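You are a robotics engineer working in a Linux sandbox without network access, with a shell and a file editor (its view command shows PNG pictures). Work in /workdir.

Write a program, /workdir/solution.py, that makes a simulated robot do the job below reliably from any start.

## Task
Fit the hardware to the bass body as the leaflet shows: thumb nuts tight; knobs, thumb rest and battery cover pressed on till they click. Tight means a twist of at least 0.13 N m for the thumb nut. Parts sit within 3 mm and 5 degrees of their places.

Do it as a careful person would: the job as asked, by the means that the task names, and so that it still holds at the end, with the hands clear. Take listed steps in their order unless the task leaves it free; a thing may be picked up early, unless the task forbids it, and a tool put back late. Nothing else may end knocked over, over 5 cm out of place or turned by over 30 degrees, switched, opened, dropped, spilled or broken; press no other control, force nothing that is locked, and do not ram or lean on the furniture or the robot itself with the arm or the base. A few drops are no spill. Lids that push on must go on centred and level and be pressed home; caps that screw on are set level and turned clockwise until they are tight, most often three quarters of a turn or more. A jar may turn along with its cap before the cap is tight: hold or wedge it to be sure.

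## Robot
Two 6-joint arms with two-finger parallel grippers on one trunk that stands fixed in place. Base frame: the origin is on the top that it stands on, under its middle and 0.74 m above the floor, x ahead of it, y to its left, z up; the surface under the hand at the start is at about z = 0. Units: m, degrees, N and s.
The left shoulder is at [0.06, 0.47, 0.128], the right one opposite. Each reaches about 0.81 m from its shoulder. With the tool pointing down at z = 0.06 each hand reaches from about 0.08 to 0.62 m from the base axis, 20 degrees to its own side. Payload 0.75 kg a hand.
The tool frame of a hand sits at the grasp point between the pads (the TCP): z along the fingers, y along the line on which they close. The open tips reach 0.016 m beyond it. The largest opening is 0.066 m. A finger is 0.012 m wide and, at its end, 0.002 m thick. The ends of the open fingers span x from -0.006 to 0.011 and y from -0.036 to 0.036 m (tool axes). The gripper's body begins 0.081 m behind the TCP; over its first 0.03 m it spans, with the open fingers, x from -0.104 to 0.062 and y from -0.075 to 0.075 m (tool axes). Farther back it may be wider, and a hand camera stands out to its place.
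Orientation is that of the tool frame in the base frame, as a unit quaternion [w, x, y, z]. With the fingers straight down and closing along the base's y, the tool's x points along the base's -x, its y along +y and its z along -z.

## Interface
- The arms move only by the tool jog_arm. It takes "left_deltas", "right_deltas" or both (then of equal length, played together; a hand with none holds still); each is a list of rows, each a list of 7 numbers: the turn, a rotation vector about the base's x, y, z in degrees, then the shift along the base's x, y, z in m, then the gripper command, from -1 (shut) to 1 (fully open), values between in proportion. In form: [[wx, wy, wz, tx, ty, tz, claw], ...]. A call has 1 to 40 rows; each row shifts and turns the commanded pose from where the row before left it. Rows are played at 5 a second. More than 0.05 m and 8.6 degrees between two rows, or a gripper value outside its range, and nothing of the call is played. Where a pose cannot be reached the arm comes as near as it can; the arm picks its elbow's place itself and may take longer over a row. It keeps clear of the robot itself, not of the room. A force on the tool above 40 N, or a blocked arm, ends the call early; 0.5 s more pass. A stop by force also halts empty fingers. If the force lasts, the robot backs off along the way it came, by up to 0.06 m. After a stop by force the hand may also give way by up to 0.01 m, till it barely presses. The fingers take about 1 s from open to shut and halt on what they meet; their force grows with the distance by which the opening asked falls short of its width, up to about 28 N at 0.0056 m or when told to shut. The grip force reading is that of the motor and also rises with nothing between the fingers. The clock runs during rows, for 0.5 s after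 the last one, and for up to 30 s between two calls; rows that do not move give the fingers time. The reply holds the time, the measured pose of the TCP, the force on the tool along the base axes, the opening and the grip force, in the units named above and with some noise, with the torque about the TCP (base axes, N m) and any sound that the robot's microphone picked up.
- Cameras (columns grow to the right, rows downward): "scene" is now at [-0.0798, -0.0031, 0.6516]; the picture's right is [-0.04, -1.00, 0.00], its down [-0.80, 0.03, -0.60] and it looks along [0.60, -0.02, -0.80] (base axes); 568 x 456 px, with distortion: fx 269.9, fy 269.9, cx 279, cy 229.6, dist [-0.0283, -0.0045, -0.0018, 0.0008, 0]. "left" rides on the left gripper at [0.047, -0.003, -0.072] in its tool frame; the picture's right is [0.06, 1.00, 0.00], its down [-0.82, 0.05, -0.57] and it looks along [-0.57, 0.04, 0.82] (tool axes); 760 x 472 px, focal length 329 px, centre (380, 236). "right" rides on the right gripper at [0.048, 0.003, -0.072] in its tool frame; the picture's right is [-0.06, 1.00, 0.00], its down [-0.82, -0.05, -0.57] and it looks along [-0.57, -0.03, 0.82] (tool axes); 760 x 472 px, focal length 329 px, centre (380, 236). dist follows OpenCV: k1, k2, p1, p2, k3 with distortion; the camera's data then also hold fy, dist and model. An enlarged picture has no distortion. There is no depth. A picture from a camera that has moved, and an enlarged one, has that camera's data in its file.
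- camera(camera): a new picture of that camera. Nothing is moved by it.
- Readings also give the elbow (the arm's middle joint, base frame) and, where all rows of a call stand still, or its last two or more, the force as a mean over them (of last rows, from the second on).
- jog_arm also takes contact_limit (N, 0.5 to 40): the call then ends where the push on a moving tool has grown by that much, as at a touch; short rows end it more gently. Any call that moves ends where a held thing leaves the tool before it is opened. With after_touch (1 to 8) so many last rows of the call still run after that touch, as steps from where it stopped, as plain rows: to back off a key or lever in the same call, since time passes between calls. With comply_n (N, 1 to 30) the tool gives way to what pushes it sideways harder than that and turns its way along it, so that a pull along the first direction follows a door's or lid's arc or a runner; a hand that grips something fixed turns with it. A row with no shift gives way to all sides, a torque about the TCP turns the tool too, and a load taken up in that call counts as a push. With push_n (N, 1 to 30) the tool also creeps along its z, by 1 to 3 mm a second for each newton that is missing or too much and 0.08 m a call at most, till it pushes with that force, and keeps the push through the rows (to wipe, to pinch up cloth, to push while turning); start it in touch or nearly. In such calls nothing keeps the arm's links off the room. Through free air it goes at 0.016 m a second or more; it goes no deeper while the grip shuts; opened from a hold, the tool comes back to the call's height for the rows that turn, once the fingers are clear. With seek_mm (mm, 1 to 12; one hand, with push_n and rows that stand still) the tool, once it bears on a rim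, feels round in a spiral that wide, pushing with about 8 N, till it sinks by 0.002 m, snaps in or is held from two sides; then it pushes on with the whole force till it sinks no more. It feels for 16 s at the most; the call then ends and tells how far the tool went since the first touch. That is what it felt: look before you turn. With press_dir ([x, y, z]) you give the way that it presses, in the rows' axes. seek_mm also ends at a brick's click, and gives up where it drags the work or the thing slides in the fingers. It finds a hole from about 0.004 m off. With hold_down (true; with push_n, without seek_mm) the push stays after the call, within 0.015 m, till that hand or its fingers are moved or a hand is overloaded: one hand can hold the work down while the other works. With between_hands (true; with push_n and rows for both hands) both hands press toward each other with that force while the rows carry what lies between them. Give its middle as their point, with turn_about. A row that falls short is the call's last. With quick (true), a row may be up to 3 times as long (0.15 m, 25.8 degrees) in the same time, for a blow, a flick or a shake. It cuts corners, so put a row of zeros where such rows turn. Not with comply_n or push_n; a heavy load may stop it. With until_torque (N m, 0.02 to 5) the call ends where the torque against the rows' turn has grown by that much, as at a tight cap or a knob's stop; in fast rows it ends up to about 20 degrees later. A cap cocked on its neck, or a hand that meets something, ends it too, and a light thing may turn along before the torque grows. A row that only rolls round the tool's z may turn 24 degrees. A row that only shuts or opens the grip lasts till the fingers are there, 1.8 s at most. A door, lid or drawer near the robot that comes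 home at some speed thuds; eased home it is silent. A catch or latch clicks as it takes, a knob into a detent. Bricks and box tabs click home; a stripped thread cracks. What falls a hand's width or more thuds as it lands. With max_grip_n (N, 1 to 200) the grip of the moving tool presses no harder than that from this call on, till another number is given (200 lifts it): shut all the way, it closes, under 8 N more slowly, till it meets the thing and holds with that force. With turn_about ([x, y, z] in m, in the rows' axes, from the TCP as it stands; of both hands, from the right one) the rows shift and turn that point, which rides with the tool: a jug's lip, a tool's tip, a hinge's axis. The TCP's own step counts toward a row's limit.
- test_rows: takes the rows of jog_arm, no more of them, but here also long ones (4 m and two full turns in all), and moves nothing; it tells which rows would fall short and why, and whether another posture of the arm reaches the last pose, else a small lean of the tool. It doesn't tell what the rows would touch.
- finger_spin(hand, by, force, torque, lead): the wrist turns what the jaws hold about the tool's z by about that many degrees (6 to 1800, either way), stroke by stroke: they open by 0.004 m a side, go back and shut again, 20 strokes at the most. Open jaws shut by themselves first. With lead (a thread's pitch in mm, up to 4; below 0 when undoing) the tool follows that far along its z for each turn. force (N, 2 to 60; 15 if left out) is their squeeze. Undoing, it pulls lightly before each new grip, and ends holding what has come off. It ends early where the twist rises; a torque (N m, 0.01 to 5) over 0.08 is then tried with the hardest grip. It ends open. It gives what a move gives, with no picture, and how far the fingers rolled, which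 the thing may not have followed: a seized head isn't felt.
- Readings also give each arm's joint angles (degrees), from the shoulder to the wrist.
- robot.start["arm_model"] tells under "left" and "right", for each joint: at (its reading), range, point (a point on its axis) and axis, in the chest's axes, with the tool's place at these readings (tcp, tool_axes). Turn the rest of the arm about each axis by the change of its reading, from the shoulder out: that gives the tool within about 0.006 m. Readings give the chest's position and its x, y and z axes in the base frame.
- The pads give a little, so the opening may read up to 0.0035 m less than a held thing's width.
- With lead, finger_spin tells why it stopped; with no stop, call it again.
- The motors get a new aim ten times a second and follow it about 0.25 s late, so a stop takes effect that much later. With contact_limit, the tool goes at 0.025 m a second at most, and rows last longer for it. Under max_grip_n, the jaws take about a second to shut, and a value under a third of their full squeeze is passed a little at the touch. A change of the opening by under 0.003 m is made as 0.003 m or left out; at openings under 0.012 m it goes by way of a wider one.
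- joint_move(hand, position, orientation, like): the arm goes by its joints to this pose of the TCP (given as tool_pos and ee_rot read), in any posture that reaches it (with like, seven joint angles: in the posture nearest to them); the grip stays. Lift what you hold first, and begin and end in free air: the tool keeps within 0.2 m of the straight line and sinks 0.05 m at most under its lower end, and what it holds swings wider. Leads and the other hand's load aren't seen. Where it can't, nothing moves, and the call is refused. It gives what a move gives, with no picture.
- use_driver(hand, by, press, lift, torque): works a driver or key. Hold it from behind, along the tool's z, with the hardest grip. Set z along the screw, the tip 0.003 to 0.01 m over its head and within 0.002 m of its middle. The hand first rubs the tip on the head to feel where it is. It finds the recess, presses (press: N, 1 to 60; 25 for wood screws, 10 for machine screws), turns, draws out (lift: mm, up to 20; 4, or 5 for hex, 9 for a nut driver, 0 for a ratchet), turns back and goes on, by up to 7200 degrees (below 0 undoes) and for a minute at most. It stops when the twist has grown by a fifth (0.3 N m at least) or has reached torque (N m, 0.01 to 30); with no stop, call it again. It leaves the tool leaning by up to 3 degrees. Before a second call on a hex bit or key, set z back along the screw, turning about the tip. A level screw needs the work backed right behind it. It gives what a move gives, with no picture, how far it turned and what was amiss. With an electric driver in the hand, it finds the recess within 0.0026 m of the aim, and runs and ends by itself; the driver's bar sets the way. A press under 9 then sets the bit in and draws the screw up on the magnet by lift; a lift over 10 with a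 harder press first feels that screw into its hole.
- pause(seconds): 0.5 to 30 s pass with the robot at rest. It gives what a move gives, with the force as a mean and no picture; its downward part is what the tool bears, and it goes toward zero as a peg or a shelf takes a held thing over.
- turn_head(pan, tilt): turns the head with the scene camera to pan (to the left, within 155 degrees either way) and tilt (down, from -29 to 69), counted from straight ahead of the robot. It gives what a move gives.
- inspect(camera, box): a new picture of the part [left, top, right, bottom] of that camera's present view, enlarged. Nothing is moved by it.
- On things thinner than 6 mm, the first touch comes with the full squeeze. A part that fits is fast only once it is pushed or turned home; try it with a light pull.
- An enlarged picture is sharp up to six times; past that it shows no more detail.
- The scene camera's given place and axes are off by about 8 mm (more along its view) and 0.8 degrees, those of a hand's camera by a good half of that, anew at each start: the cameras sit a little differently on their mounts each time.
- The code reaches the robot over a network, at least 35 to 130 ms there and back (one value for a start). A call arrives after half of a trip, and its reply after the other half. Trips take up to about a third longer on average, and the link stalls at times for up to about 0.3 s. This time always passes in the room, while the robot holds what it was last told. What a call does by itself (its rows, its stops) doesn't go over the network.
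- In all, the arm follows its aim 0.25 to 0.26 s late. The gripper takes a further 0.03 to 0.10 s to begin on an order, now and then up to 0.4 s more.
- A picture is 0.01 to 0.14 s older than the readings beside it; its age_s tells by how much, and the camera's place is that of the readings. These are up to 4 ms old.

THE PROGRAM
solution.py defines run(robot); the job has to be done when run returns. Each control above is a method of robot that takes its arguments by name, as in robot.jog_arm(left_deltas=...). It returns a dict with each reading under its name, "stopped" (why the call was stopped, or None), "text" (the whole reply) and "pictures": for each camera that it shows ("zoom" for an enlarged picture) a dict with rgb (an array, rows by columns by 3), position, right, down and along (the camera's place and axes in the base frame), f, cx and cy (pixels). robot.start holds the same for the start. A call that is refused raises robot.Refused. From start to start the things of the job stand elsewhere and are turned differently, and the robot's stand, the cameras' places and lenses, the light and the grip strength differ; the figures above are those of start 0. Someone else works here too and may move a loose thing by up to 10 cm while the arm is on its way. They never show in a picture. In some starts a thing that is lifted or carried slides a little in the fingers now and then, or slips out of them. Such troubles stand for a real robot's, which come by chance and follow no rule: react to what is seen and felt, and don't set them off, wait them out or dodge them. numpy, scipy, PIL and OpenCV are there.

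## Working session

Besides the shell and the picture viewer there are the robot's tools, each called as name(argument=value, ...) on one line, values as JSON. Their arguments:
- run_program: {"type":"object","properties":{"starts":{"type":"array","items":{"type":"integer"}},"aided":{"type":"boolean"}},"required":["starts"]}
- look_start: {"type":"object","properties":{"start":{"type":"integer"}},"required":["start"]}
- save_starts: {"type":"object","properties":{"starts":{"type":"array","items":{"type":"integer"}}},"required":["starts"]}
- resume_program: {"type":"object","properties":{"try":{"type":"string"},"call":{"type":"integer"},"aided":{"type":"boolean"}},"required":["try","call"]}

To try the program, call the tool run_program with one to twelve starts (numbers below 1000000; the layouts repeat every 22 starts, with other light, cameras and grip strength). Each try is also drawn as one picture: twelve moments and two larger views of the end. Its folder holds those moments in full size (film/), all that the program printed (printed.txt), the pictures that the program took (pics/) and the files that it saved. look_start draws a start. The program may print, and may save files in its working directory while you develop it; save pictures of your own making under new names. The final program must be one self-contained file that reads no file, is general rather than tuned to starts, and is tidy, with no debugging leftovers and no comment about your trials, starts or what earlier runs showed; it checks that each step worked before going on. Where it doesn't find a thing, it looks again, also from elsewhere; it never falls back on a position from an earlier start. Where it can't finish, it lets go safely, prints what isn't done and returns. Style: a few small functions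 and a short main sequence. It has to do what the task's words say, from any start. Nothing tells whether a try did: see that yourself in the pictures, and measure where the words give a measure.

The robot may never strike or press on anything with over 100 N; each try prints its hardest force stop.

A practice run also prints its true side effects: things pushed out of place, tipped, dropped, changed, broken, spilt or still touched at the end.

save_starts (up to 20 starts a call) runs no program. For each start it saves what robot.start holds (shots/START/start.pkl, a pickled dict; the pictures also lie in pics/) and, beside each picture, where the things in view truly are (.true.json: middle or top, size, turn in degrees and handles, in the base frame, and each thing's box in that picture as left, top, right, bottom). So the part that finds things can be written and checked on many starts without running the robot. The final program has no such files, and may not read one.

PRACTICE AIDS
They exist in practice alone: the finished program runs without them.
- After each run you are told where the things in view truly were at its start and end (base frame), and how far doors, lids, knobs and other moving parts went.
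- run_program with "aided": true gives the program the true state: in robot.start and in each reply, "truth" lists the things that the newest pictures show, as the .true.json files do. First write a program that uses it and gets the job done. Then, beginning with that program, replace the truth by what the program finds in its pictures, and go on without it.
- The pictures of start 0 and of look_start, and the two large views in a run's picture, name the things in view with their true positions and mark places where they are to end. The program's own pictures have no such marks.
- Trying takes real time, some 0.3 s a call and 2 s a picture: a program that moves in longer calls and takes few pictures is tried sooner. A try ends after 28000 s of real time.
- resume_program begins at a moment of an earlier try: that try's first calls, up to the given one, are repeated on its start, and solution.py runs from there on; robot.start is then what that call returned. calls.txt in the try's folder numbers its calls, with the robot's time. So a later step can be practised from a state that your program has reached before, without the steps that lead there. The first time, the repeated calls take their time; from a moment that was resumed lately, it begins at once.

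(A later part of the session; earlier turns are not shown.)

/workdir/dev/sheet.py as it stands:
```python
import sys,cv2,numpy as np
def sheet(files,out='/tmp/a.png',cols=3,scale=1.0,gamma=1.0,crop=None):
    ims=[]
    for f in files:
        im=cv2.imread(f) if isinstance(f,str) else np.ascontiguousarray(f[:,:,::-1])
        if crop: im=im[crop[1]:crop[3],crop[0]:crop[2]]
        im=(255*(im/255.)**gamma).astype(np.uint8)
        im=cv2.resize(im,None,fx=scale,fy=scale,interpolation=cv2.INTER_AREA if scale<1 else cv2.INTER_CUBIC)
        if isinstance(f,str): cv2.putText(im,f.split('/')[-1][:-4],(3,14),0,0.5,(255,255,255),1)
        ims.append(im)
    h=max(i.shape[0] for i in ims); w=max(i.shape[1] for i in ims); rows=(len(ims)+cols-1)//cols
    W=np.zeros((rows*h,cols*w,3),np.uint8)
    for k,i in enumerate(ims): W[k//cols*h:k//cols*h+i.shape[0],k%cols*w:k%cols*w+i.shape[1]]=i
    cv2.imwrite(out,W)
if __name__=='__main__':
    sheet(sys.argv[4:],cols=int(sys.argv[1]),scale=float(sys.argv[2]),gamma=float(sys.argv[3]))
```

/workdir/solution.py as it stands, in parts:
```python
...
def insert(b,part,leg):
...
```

```bash
cd /workdir && head -60 runs/010_start26/log.txt | cut -c1-330; cat > dev/snaps.sh <<'E'
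#!/bin/bash
# usage: snaps.sh run cols pattern...
r=$1; c=$2; shift 2; f=""
for p in "$@"; do f="$f $(ls /workdir/runs/$r/snap_*$p*.jpg 2>/dev/null)"; done
python3 - $c $(echo $f | tr ' ' '\n' | sort -u) <<'P'
import sys,cv2; sys.path.insert(0,'/workdir/dev')
from sheet import sheet
sheet([cv2.imread(f)[:,:,::-1] for f in sys.argv[2:]],cols=int(sys.argv[1]))
P
E
chmod +x dev/snaps.sh; dev/snaps.sh 010_start26 6 ""
```

```text
45 0s battery left 26.40 0.00 True (368.4 96.3 17.0 -3.2°)
47 92s   sight battery 0.63 0.26 1.00 [-0.01  0.1  -0.59] [-1.16 -0.45 -1.42]
49 98s   settle [ 0.07 -0.04 -0.02] [ 0.21 -0.46 -0.37]
50 100s   down [-0.38 -0.09 -0.03] [-0.16  1.08  0.5 ]
51 101s   grip 25.30 26.40 33.30 [-0.39 -0.14 -0.03] [0.28 0.99 1.  ]
53 106s   held 0.85 0.39 0.82 [ 0.42 -8.8   0.04] [-0.92  0.21 -0.21]
54 106s   body [-0.01 -0.11 -0.02] [-0.17 -0.08 -0.3 ]
58 117s   settle [-0.18  0.06  0.22] [-0.32  0.23  0.05]
59 135s    > jog_arm None {'the left tool went since the first touch': [-0.0037, 0.0026, 0.0]}
59 135s   pushed [-0.67  0.2   0.52] [-3.74  2.18 13.78]
60 135s   held 0.80 0.37 0.81 [ 0.22 -1.97  0.14] [-0.37 -0.14 -0.12]
61 135s    in [-1.   -1.88 -0.26] [ 0.47 -0.35 13.87] open 25.30 F [0.8, -2.3, 9.5]
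65 139s CK battery
65 139s preamp left 26.00 0.00 False (307.7 -27.7 40.0 -93.2°)
67 142s   sight preamp 0.97 0.55 1.00 [ 0.08 -0.08 -0.05] [-0.88 -0.25  0.23]
70 150s   settle [0.07 0.24 0.26] [ 0.63  0.31 -0.01]
71 151s   down [-0.21 -0.09 -0.01] [ 0.33  0.22 -0.34]
72 152s   grip 25.00 26.00 33.10 [-0.01 -0.21 -0.04] [ 0.39  0.15 -0.13]
74 159s   held 0.96 0.55 0.84 [-0.07 -0.36  0.15] [ 0.16 -0.17  0.11]
76 164s   laid [-1.08  0.07  0.14] [ 1.54 -0.43  0.42]
78 167s preamp right 50.00 0.00 True (381.2 -103.7 8.0 -3.2°)
81 176s   sight preamp 0.94 0.46 1.00 [ 0.02 -0.14  0.02] [ 0.19 -0.2   0.76]
82 179s   settle [-0.41 -0.12 -0.  ] [ 0.52 -0.57  0.34]
83 181s   down [0.01 0.12 0.01] [-0.14 -0.28 -2.13]
84 182s   down [0.05 0.07 0.03] [0.04 0.12 0.67]
85 184s   grip 48.60 50.00 32.90 [ 0.01 -0.08  0.11] [0.34 0.07 1.  ]
87 188s   held 0.97 0.52 0.85 [-0.01 -0.26  0.2 ] [-0.12  0.64 -0.14]
88 188s   body [0.03 0.   0.58] [-1.89  1.46  1.24]
92 199s   settle [ 0.08  0.   -0.13] [-0.15  0.43  0.37]
93 217s    > jog_arm None {'the right tool went since the first touch': [-0.0056, 0.0024, 0.0002]}
93 217s   pushed [ 1.17 -0.27  0.59] [-5.54  2.56  8.06]
94 217s   held 0.59 0.27 0.86 [-0.33  1.02 -0.33] [ 0.47  0.09 -0.08]
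95 217s    in [0.16 0.04 1.5 ] [ 0.08 -0.12  8.37] open 48.60 F [2.7, 13.6, 11.8]
99 221s CK preamp
99 221s pickup left 38.00 0.00 True (264.1 4.0 26.0 176.8°)
102 229s   sight pickup 0.99 0.59 1.00 [-0.08 -0.05 -0.01] [-1.01 -0.81 -0.03]
103 232s   settle [0.03 0.23 0.21] [ 0.29 -0.01  0.64]
104 234s   down [-0.1   0.05 -0.05] [-0.61  0.26  0.59]
105 235s   grip 37.40 38.00 33.30 [ 0.1  -0.13 -0.33] [-0.27 -0.46  1.24]
107 239s   held 0.93 0.52 0.92 [-0.05 -0.18 -0.05] [ 0.66 -0.14  0.06]
108 239s Traceback (most recent call last):
  File "/workdir/dev/harness.py", line 40, in main
    try: fn(RB)
         ~~^^^^
  File "solution.py", line 36, in exp
    if leg.final: insert(b,part,leg); break
                  ~~~~~~^^^^^^^^^^^^
  File "solution.py", line 11, in insert
    sight_held(arm); B=b.sight_body(arm); note('  body',gap(B,b.body))
                                                        ~~~^^^^^^^^^^
  File "/workdir/src/a_geometry.py", line 54, in gap
    return np.r_[Rotation.from_matrix(goal[:3, :3] @ pose[:3, :3].T).as_rotvec(), goal[:3, 3] - pose[:3, 3]]
                                      ~~~~^^^^^^^^
TypeError: 'NoneType' object is not subscriptable
```

View /tmp/a.png

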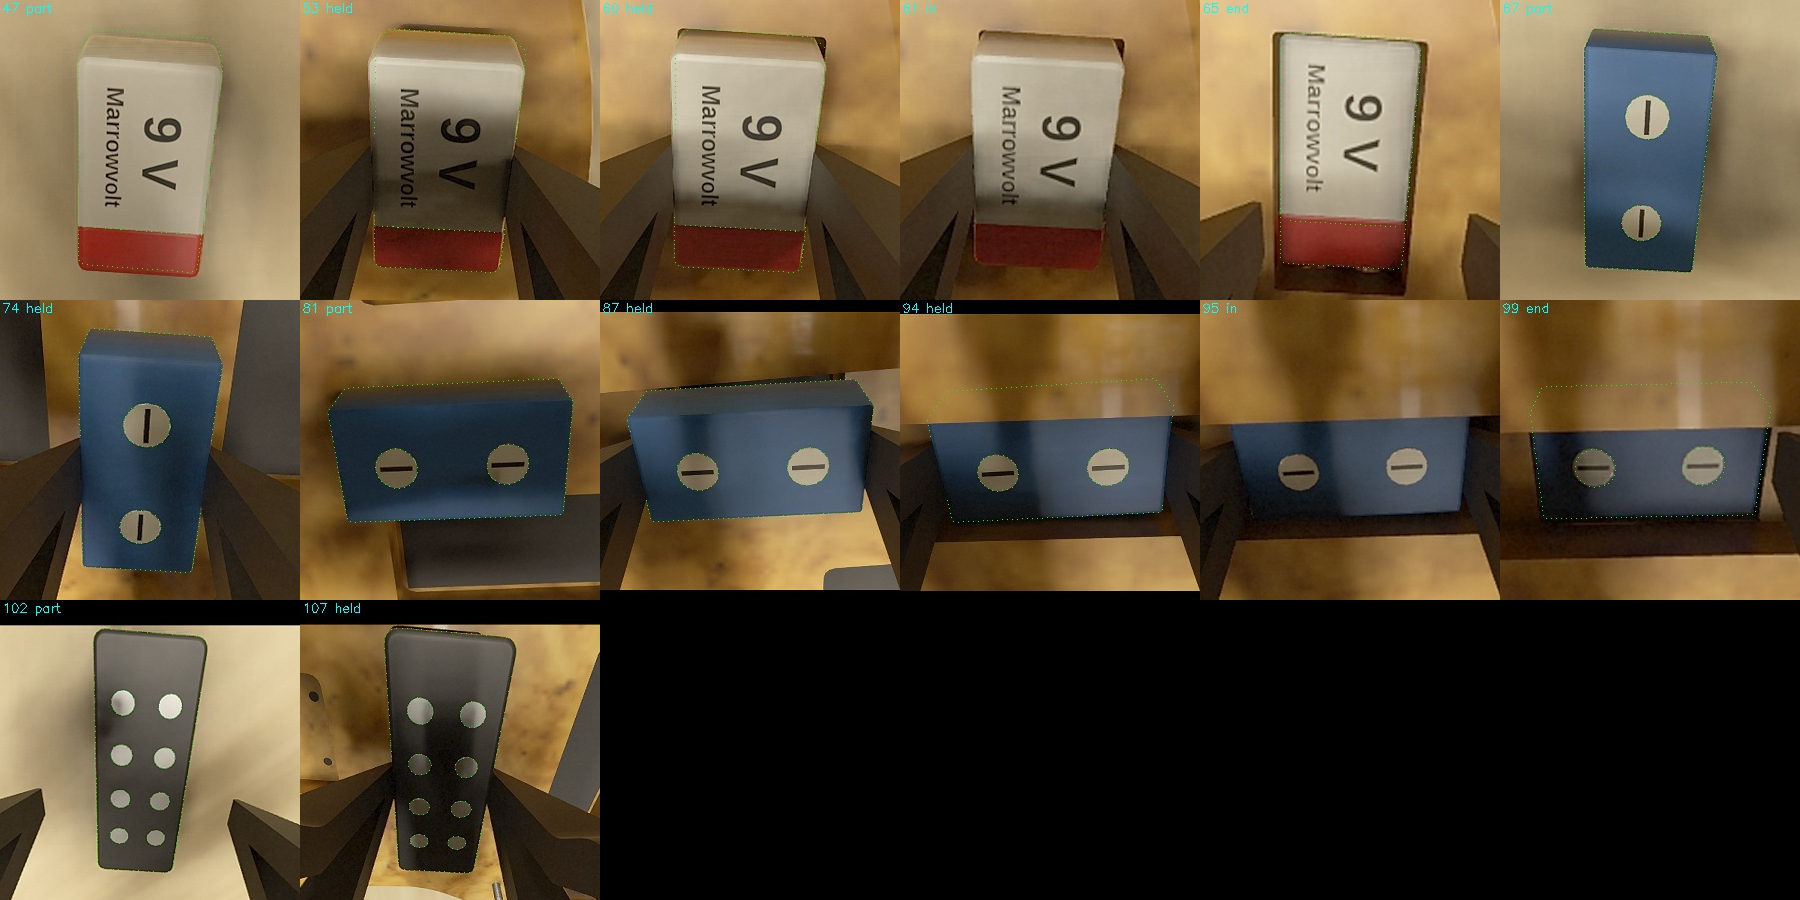

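```bash
cd /workdir && wc -l src/*.py dev/*.py && cat solution.py
```

```text
    76 src/a_geometry.py
    55 src/b_shapes.py
   198 src/c_edges.py
    86 src/d_kit.py
   140 src/e_body.py
    94 src/f_parts.py
   181 src/g_arm.py
   237 src/h_plan.py
   208 src/i_bench.py
    89 src/j_handle.py
    58 dev/ba.py
    31 dev/ba2.py
    31 dev/ba3.py
    20 dev/ba4.py
    22 dev/base.py
     7 dev/build.py
    28 dev/cal.py
    10 dev/col.py
    15 dev/comp.py
    24 dev/data.py
    42 dev/dims.py
    50 dev/dv.py
    29 dev/fing.py
    42 dev/harness.py
    60 dev/kin.py
    14 dev/leaf.py
    34 dev/meas.py
    13 dev/outl.py
    16 dev/sheet.py
    14 dev/tbody.py
    21 dev/tfind.py
    29 dev/tplan.py
  1974 total
import sys; sys.path.insert(0,'/workdir/dev')
import harness as H
from harness import *
def where(b,arm,place,tag):
    v=arm.look(); B=b.sight_body(arm,v)
    d=gap(arm.tool@arm.grip,B@place) if B is not None else None
    note('  ',tag,d,'open',arm.opening,'F',arm.reply[arm.hand+'_contact_force']); snap(tag,v,[(arm.held.kind.shape,arm.tool@arm.grip),(arm.held.kind.shape,B@place,(255,0,0))]); return d
def insert(b,part,leg):
    arm,k=leg.arm,part.kind; place=inverse(b.body)@leg.goal
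    b.travel(arm,within_reach(arm,raised(leg.goal,k.travel+14)@inverse(arm.grip)))
    sight_held(arm); B=b.sight_body(arm); note('  body',gap(B,b.body))
    goal=B@place
    note('  settle',arm.settle(raised(goal,k.travel+4)@inverse(arm.grip),0.5))
    r=arm.play(np.zeros((10,6)),push_n=10,seek_mm=4,press_dir=[0,0,-1])
    note('  pushed',gap(arm.tool@arm.grip,goal)); sight_held(arm); d=where(b,arm,place,'in')
    if k.name=='preamp' and d[5]>12:
        arm.play(np.zeros((10,6)),push_n=10,seek_mm=4,press_dir=[0,0,-1]); d=where(b,arm,place,'in2')
    if k.fixing=='click':
        arm.play(np.zeros((12,6)),push_n=22,press_dir=[0,0,-1]); sight_held(arm); where(b,arm,place,'click')
    if k.fixing=='screw':
        for i in range(2):
            arm.call('finger_spin',hand=arm.hand,by=1800,force=15,torque=0.2,lead=1.0); note('  spun',gap(arm.tool@arm.grip,goal),arm.opening,arm.reply['text'][-300:])
        arm.claw=arm.opening
    part.pose,part.place=b.body@place,place
    let_go(arm,leg.grasp.width+8)
    v=arm.look(); B=b.sight_body(arm); snap('end',v,[(k.shape,B@place)])
def exp(rb):
    b=restore('/workdir/runs/009_start26/ck_cal.pkl')
    for k in KINDS:
        for place in k.places:
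            part=[p for p in b.parts if p.kind is k and p.place is None][0]
            for it in range(3):
                rel=b.relief(part); leg=plan_leg(rel,b.arms,part,b.body@place,lambda:relay_spots(rel,k,(280,0,yaw_of(b.body)),180),[])
                note(k.name,leg.arm.hand,leg.grasp.width,leg.grasp.lean/DEG,leg.final,leg.goal)
                take(b,part,leg)
                if leg.final: insert(b,part,leg); break
                set_down(b,part,leg)
        checkpoint(b,k.name.replace(' ','_'))
        if k.name=='bridge plate': break
    b.park()
def run(robot): H.main(robot,exp)
```

```bash
cd /workdir && cat src/a_geometry.py src/b_shapes.py src/c_edges.py src/d_kit.py
```

```text
"""Fits the hardware to the bass body in the leaflet's order.

Lengths are in mm and angles in radians unless a name says otherwise. Poses are 4 x 4 matrices.
"""
from dataclasses import dataclass, field
from itertools import product

import cv2
import numpy as np
from scipy import ndimage, optimize
from scipy.spatial.transform import Rotation

DEG = np.pi / 180
UP = np.array([0.0, 0.0, 1.0])


class Trouble(Exception):
    """A step did not work."""


# ---------------------------------------------------------------- poses

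def pose_of(rotation=None, position=(0, 0, 0)):
    pose = np.eye(4)
    if rotation is not None:
        pose[:3, :3] = rotation
    pose[:3, 3] = position
    return pose


def turn(vector):
    return cv2.Rodrigues(np.array(vector, float))[0]


def upright(x=0.0, y=0.0, z=0.0, yaw=0.0):
    return pose_of(turn([0, 0, yaw]), (x, y, z))


def twist(step):
    """The pose that turns by step[:3] and shifts by step[3:]."""
    return pose_of(turn(step[:3]), step[3:])


def inverse(pose):
    return pose_of(pose[:3, :3].T, -pose[:3, :3].T @ pose[:3, 3])


def carry(pose, points):
    return np.asarray(points, float) @ pose[:3, :3].T + pose[:3, 3]


def gap(goal, pose):
    """The turn and the shift, in the outer frame's axes, that take pose to goal."""
    return np.r_[Rotation.from_matrix(goal[:3, :3] @ pose[:3, :3].T).as_rotvec(), goal[:3, 3] - pose[:3, 3]]


def moved(pose, step):
    """The pose after a turn about its own origin and a shift, both in the outer frame's axes."""
    return pose_of(turn(step[:3]) @ pose[:3, :3], pose[:3, 3] + step[3:])


def raised(pose, height):
    return pose_of(pose[:3, :3], pose[:3, 3] + height * UP)


def yaw_of(pose):
    return np.arctan2(pose[1, 0], pose[0, 0])


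def norm(vector):
    return float(np.linalg.norm(vector))


def spread(turn_deg, shift):
    """Standard deviations of a pose; each argument is one number or three."""
    return np.r_[np.broadcast_to(turn_deg, 3) * DEG, np.broadcast_to(shift, 3)]


# ---------------------------------------------------------------- shapes

def loop(length, width, radius, z, x=0.0, y=0.0):
    """The corners of a level rectangle with rounded corners, anticlockwise."""
    radius = max(min(radius, length / 2, width / 2), 0.01)
    arc = np.linspace(0, np.pi / 2, int(2 + 2.5 * np.sqrt(radius)))
    points = []
    for quarter, signs in enumerate(((1, 1), (-1, 1), (-1, -1), (1, -1))):
        angles = arc + quarter * np.pi / 2
        middle = np.array([x, y]) + np.array(signs) * [length / 2 - radius, width / 2 - radius]
        points.append(middle + radius * np.c_[np.cos(angles), np.sin(angles)])
    points = np.vstack(points)
    return np.c_[points, np.full(len(points), z)]


def circle(diameter, z, x=0.0, y=0.0):
    return loop(diameter, diameter, diameter / 2, z, x, y)


def block(length, width, radius, bottom, top, fillet=0.0, x=0.0, y=0.0):
    """Points whose hull is an upright block with rounded corners and a filleted top."""
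    loops = [loop(length, width, radius, bottom, x, y)]
    for angle in np.linspace(0, np.pi / 2, 4 if fillet else 1):
        inset = fillet * (1 - np.cos(angle))
        loops.append(loop(length - 2 * inset, width - 2 * inset, radius - inset,
                          top - fillet * (1 - np.sin(angle)), x, y))
    return np.vstack(loops)


def post(diameter, bottom, top, fillet=0.0, x=0.0, y=0.0):
    return block(diameter, diameter, diameter / 2, bottom, top, fillet, x, y)


@dataclass
class Shape:
    """Convex solids, each hiding those before it, and closed lines on faces that look up."""
    solids: list
    marks: list = field(default_factory=list)


def fingers(opening):
    """The two finger wedges in the tool frame."""
    wedge = np.array([(-1.85, 0.27, 15.5), (8.15, 0.27, 15.5), (-1.85, 1.9, 15.5), (8.15, 1.9, 15.5),
                      (19.4, 6.3, -38), (19.4, 23.3, -38), (-18.9, 4.4, -38), (-18.9, 23.3, -38)])
    wedge[:, 1] += opening / 2
    return [wedge, wedge * [1, -1, 1]]


def knuckles(opening):
    """The thick upper parts of the fingers in the tool frame."""
    knuckle = np.array([(x, y + opening / 2, z) for x, z in ((20, -36), (-19, -36), (32, -47), (-26, -55), (30, -58))
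                        for y in (4.5, 26)])
    return [knuckle, knuckle * [1, -1, 1]]


# ---------------------------------------------------------------- fitting shapes to pictures

class View:
    """An undistorted picture, its camera's pose, and the pixels that are known to be hidden."""

    def __init__(self, picture, pose):
        self.picture, self.rgb, self.pose = picture, picture["rgb"], pose
        self.f, self.centre = picture["f"], np.array([picture["cx"], picture["cy"]])
        self.smooth = cv2.GaussianBlur(self.rgb.astype(np.float32), (0, 0), 0.8)
        self.hidden = np.zeros(self.rgb.shape[:2], np.uint8)

    def project(self, points):
        local = (points - self.pose[:3, 3]) @ self.pose[:3, :3]
        return local[..., :2] / np.maximum(local[..., 2:], 1.0) * self.f + self.centre

    def cast(self, pixels, z):
        """The points at height z that the pixels show."""
        pixels = np.asarray(pixels, float)
        rays = np.insert((pixels - self.centre) / self.f, 2, 1.0, axis=-1) @ self.pose[:3, :3].T
        return self.pose[:3, 3] + rays * (z - self.pose[2, 3]) / rays[..., 2:]

    def scale(self, point):
        """Pixels per mm at a point."""
        return self.f / max((point - self.pose[:3, 3]) @ self.pose[:3, 2], 1.0)

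    def shows(self, pixels, border=3):
        height, width = self.hidden.shape
        x, y = np.moveaxis(np.rint(pixels).astype(int), -1, 0)
        within = (x >= border) & (x < width - border) & (y >= border) & (y < height - border)
        return within & (self.hidden[np.clip(y, 0, height - 1), np.clip(x, 0, width - 1)] == 0)

    def hide(self, solids, pose, margin=1.0):
        for solid in solids:
            points = carry(pose, solid)
            hull = cv2.convexHull(np.rint(self.project(points)).astype(np.int32))
            cv2.fillConvexPoly(self.hidden, hull, 1)
            cv2.polylines(self.hidden, [hull], True, 1, int(2 * margin * self.scale(points.mean(0))) + 1)

    def sample(self, pixels):
        return cv2.remap(self.smooth, pixels.astype(np.float32), None, cv2.INTER_CUBIC,
                         borderMode=cv2.BORDER_REPLICATE)


def along_loop(points, pixels, spacing):
    """Evenly spaced points of a closed line, and the line's outward normals in the picture."""
    steps = np.roll(pixels, -1, 0) - pixels
    lengths = np.hypot(*steps.T) + 1e-9
    ends = np.cumsum(lengths)
    count = int(np.clip(ends[-1] / spacing, 6, 400))
    at = (np.arange(count) + 0.5) * ends[-1] / count
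    side = np.searchsorted(ends, at)
    share = 1 - (ends[side] - at) / lengths[side]
    sense = np.sign(np.sum(pixels[:, 0] * steps[:, 1] - pixels[:, 1] * steps[:, 0]))
    normals = sense * np.c_[steps[side, 1], -steps[side, 0]] / lengths[side, None]
    return points[side] + share[:, None] * (np.roll(points, -1, 0) - points)[side], normals


def depth_inside(hull, pixels):
    """How far pixels lie inside a convex polygon."""
    sides = np.roll(hull, -1, 0) - hull
    sides /= np.hypot(*sides.T)[:, None] + 1e-9
    offsets = pixels[:, None] - hull
    return (sides[:, 0] * offsets[..., 1] - sides[:, 1] * offsets[..., 0]).min(1)


def outline(view, shape, pose, spacing):
    """Visible edge points in the shape's frame, their normals, and whether they lie on its outer contour."""
    hulls, curves = [], []
    for solid in shape.solids:
        pixels = view.project(carry(pose, solid))
        corners = cv2.convexHull(pixels.astype(np.float32), returnPoints=False).ravel()
        hulls.append(pixels[corners])
        curves.append((solid[corners], pixels[corners], len(hulls)))
    eye = carry(inverse(pose), view.pose[:3, 3])
    for mark in shape.marks:
        if eye[2] > mark[0, 2] + 0.15 * norm(eye):
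            level = sum(solid[:, 2].max() < mark[0, 2] + 0.5 for solid in shape.solids)
            curves.append((mark, view.project(carry(pose, mark)), level))
    found = []
    for index, (points, pixels, level) in enumerate(curves):
        points, normals = along_loop(points, pixels, spacing)
        pixels = view.project(carry(pose, points))
        inside = np.array([depth_inside(hull, pixels) for hull in hulls]).reshape(len(hulls), len(points))
        keep = (inside[level:] < -0.5).all(0)
        outer = (inside[:level] < 0.5).all(0) & (index < len(hulls))
        found.append((points[keep], normals[keep], outer[keep]))
    return [np.concatenate(column) for column in zip(*found)]


def contrast(change, level):
    """The strength of a colour change against the local brightness; changes of hue count more."""
    relative = change / (level + 25)
    grey = relative.mean(-1)
    return np.sqrt(grey ** 2 + 3 * ((relative - grey[..., None]) ** 2).sum(-1))


def edge_peaks(view, pixels, normals, reach):
    """Places and strengths of the edges that cross each normal within reach."""
    steps = np.arange(-reach - 2, reach + 3)
    lines = pixels[:, None] + steps[:, None] * normals[:, None]
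    tangents = 1.5 * normals[:, None, ::-1] * [1, -1]
    profile = sum(view.sample(lines + side * tangents) for side in (-1, 0, 1)) / 3
    level = ndimage.uniform_filter1d(profile, 13, axis=1)
    strength = contrast(profile[:, 2:] - profile[:, :-2], level[:, 1:-1])
    slope = np.linalg.norm(profile[:, 2:] - profile[:, :-2], axis=2)
    before, here, after = slope[:, :-2], slope[:, 1:-1], slope[:, 2:]
    peak = (here > before) & (here >= after) & view.shows(lines[:, 2:-2])
    places = steps[2:-2] + peak * (after - before) / (2 * np.maximum(2 * here - before - after, 1e-6))
    return places, strength[:, 1:-1] * peak


def pixel_rates(view, points, normals, origin):
    """Motion of points along their normals per unit turn about the origin and per unit shift."""
    local = (points - view.pose[:3, 3]) @ view.pose[:3, :3]
    rates = np.c_[normals, -(normals * local[:, :2]).sum(1) / local[:, 2]] * view.f / local[:, 2:]
    rates = rates @ view.pose[:3, :3].T
    return np.c_[np.cross(points - origin, rates), rates]


@dataclass
class Fit:
    pose: np.ndarray
    support: float = 0.0
    strength: float = 0.0
    seen: float = 0.0


def refine(view, shape, pose, doubt, reach, axes=None, start=None):
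    """Fits a pose to the edges within reach (mm); doubt is how far it may leave the given one along axes."""
    to_world = np.kron(np.eye(2), np.eye(3) if axes is None else axes) * doubt
    prior, pose = pose, pose if start is None else start
    scale = view.scale(pose[:3, 3])
    spacing = np.clip(scale, 2.5, 6)
    for width in np.geomspace(max(reach * scale, 2), 2, 4):
        points, normals, _ = outline(view, shape, pose, spacing)
        points = carry(pose, points)
        shown = view.shows(view.project(points))
        if shown.sum() < 8:
            return Fit(pose)
        points, normals = points[shown], normals[shown]
        places, strengths = edge_peaks(view, view.project(points), normals, int(1.5 * width) + 1)
        rates = pixel_rates(view, points, normals, pose[:3, 3]) @ to_world
        known = np.linalg.solve(to_world, gap(pose, prior))
        step, rows = np.zeros(6), np.arange(len(points))
        for blur in np.linspace(0.7, 0.35, 4) * width:
            misses = places - (rates @ step)[:, None]
            best = np.argmax(strengths * np.exp(-0.5 * (misses / blur) ** 2), 1)
            firm = strengths[rows, best] ** 2 / (strengths[rows, best] ** 2 + 0.05 ** 2)
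            weights = 0.3 * firm / (1 + (misses[rows, best] / blur) ** 2) ** 2
            step = np.linalg.solve(rates.T * weights @ rates + np.eye(6),
                                   rates.T @ (weights * places[rows, best]) - known)
        pose = moved(pose, to_world @ step)
    close = np.exp(-0.5 * (misses[rows, best] / max(0.8, 0.25 * scale)) ** 2)
    return Fit(pose, np.mean(close * firm), np.mean(close * np.minimum(strengths[rows, best], 0.6)), shown.mean())


def edge_maps(view, pixel, half, shrink):
    """Edge evidence in eight directions around a pixel, in a picture shrunk by a whole factor."""
    size = 2 * int(half / shrink) + 1
    grid = np.stack(np.meshgrid(*2 * [(np.arange(size * shrink) - (size * shrink - 1) / 2)]), -1) + pixel
    patch = cv2.resize(view.sample(grid), (size, size), interpolation=cv2.INTER_AREA)
    level = cv2.blur(patch, (5, 5))
    dx, dy = cv2.Sobel(patch, -1, 1, 0) / 4, cv2.Sobel(patch, -1, 0, 1) / 4
    angles = np.arange(8) * np.pi / 8
    strength = np.array([contrast(dx * np.cos(a) + dy * np.sin(a), level) for a in angles])
    total = strength.max(0)
    ridge = total / (cv2.dilate(total, np.ones((3, 3))) + 1e-6)
    evidence = (strength / (total + 1e-6)) ** 6 * ridge ** 2 * total ** 2 / (total ** 2 + 0.07 ** 2)
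    shown = view.shows(grid[shrink // 2::shrink, shrink // 2::shrink])
    return np.where(shown, evidence, 0.15).astype(np.float32)


def search(view, shape, poses, radius, step=1.0, count=3):
    """The best few of the given poses when each is slid about within radius on its level."""
    centre = poses[0][:3, 3]
    scale = view.scale(centre)
    shrink = max(1, round(step * scale))
    extent = max(np.linalg.norm(points, axis=1).max() for points in shape.solids + shape.marks)
    middle = view.project(centre)
    maps = edge_maps(view, middle, min(1.5 * scale * (radius + extent), 500), shrink)
    size = maps.shape[1]
    ticks = np.arange(-int(radius / step), int(radius / step) + 1) * step
    shifts = np.array([(x, y, 0) for x in ticks for y in ticks if np.hypot(x, y) <= radius], np.float32)
    results = []
    for pose in poses:
        points, normals, _ = outline(view, shape, pose, max(2.5, scale * extent / 12))
        pixels = view.project(shifts[:, None] + carry(pose, points))
        cells = np.clip(np.rint((pixels - middle) / shrink).astype(int) + size // 2, 0, size - 1)
        bins = np.rint(np.arctan2(normals[:, 1], normals[:, 0]) * 8 / np.pi).astype(int) % 8
        scores = maps[bins, cells[..., 1], cells[..., 0]].mean(1)
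        for _ in range(count):
            best = scores.argmax()
            results.append((scores[best], moved(pose, np.r_[0, 0, 0, shifts[best]])))
            scores[np.linalg.norm(shifts - shifts[best], axis=1) < 2.5 * step] = 0
    results.sort(key=lambda result: -result[0])
    return [pose for _, pose in results[:count]]


# ---------------------------------------------------------------- the kit

# The body's frame lies on its top face in the middle of the first pickup pocket, x toward the tail.
BODY_TOP = 40.0
BODY_RIM = np.array([
    (-172, 92), (-166, 104), (-150, 112), (-87, 118), (-31, 104), (0, 102), (20, 108), (93, 132), (135, 136),
    (170, 132), (200, 122), (222, 105), (234, 60), (240, -10), (236, -63), (222, -120), (214, -130), (196, -140),
    (140, -148), (71, -138), (45, -132), (0, -113), (-30, -112), (-85, -117), (-110, -112), (-122, -99),
    (-114, -87), (-85, -79), (-75, -62), (-85, -46), (-122, -36), (-124, 0), (-122, 34), (-104, 48), (-104, 62),
    (-124, 67), (-150, 78)], float)
BODY_SLOPES = [loop(90, 64, 4, 0, -94, 0), np.array([(170, 140, 0), (245, 140, 0), (245, 20, 0)], float)]
POCKETS = [(loop(39, 101, 3, 0), 14), (loop(39, 101, 3, 0, 85), 14), (loop(49.4, 27.4, 0, 0, 99, 98), 23),
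           (loop(107, 28, 3, 0, 123, -101), 13)]
STUDS = ([post(6, 0, 16, 1, x, -101) for x in (51, 195)] + [post(6, 0, 13, 1, 177, y) for y in (-58, 58)]
         + [post(5, 0, 8, 1, x, 70) for x in (-1, 31)])
BODY = Shape([], [rim for rim, _ in POCKETS])

SHAFTS = (-36, 0, 36)
STRINGS = (-28.5, -9.5, 9.5, 28.5)
SHAPES = {
    "battery": Shape([block(45.6, 26.4, 1.6, 0, 17.5, 1.3, x=-1.4)], [loop(0, 23, 0, 17.5, x=11.4)]),
    "preamp": Shape([block(50, 26, 1, 0, 17.5, 1)], [circle(9, 17.8, x) for x in (-12, 12)]),
    "pickup": Shape([block(38, 100, 4, 0, 27.7, 1.5)], [circle(8.3, 28, x, y) for x in (-8.5, 8.5) for y in STRINGS]),
    "control plate": Shape([block(170, 38, 11, 10, 15.5, 1)] + [post(10.7, 15.5, 18, 0, x) for x in SHAFTS]
                           + [post(5.8, 18, 32.5, 0.7, x) for x in SHAFTS],
                           [circle(6.8, 15.5, x) for x in (-72, 72)]),
    "bridge plate": Shape([block(52, 138, 4.5, 0, 5, 0.5), block(52, 84, 2.5, 5, 12, 0.7)],
                          [circle(6.6, 5, 0, y) for y in (-58, 58)] + [loop(30.8, 14.8, 0, 12, 0, y) for y in STRINGS]),
    "thumb nut": Shape([post(14, 0, 6), post(22, 6, 16)], [circle(7, 16), circle(21.8, 16)]),
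    "saddle": Shape([block(30, 14, 1, 0, 16.7, 1)],
                    [loop(27, 2, 0, 16.8)] + [circle(2.6, 16.8, x, y) for x in (-8, 8) for y in (-3.6, 3.6)]),
    "knob": Shape([np.vstack([post(19.4, 0, 14.6), circle(13, 16.7), circle(5, 17.9)])]),
    "thumb rest": Shape([block(52, 14, 4, 0, 14.5, 1.6)], [circle(5.7, 14.6, x) for x in (-16, 16)]),
    "battery cover": Shape([block(48, 26, 1, 0, 4.5), block(58, 36, 3, 4.5, 12.5, 1)]),
}


@dataclass
class Kind:
    """What is common to parts of one name. Their frame lies in the middle of their foot."""
    name: str
    colour: str
    ways: int  # turns about z in which it looks and fits the same; 0 if it is round
    places: list  # x, y and z of its foot in the body's frame
    travel: float  # how far above its place it first meets the body
    tips: float  # height of the fingertips above its foot
    sink: float = 0.5  # how far it may slide home by itself when the fingers can follow no farther
    fixing: str = "lay"

    def __post_init__(self):
        self.shape = SHAPES[self.name]
        self.points = np.vstack(self.shape.solids)
        self.size = self.points.max(0) - self.points.min(0)
        self.height = self.points[:, 2].max()
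        self.places = [upright(*place) for place in self.places]
        self.turns = np.array([upright(yaw=2 * np.pi * i / (self.ways or 12)) for i in range(self.ways or 12)])


KINDS = [
    Kind("battery", "red", 1, [(99, 98, -23)], 23, 11, 14),
    Kind("preamp", "blue", 2, [(123, -101, -32)], 32, 11, 10),
    Kind("pickup", "black", 2, [(0, 0, -14), (85, 0, -14)], 14, 17),
    Kind("control plate", "pale", 2, [(123, -101, -10)], 16, 9, 3),
    Kind("bridge plate", "pale", 2, [(177, 0, 0)], 13, 3),
    Kind("thumb nut", "brass", 0, [(51, -101, 5.5), (195, -101, 5.5), (177, -58, 5), (177, 58, 5)], 10.5, 9,
         fixing="screw"),
    Kind("saddle", "brass", 2, [(177, y, 5) for y in STRINGS], 7, 9),
    Kind("knob", "black", 0, [(123 + x, -101, 9) for x in SHAFTS], 13.5, 6, fixing="click"),
    Kind("thumb rest", "black", 2, [(15, 70, 0)], 8, 5, fixing="click"),
    Kind("battery cover", "black", 2, [(99, 98, -4.5)], 4.5, 6.5, fixing="click"),
]


@dataclass(eq=False)
class Part:
    kind: Kind
    pose: np.ndarray
    place: np.ndarray = None  # where in the body's frame it has been fitted


LEAFLET = np.array([(x, y, z) for x, z in ((0, 0), (151, 262)) for y in (-212, 212)], float)
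SHOULDERS = {"left": np.array([60.0, 470.0]), "right": np.array([60.0, -470.0])}
ROBOT_FEET = [post(100, 0, 60)] + [post(diameter, 0, top, 0, *shoulder) for shoulder in SHOULDERS.values()
                                   for diameter, top in ((215, 15), (150, 80), (100, 160))]
```

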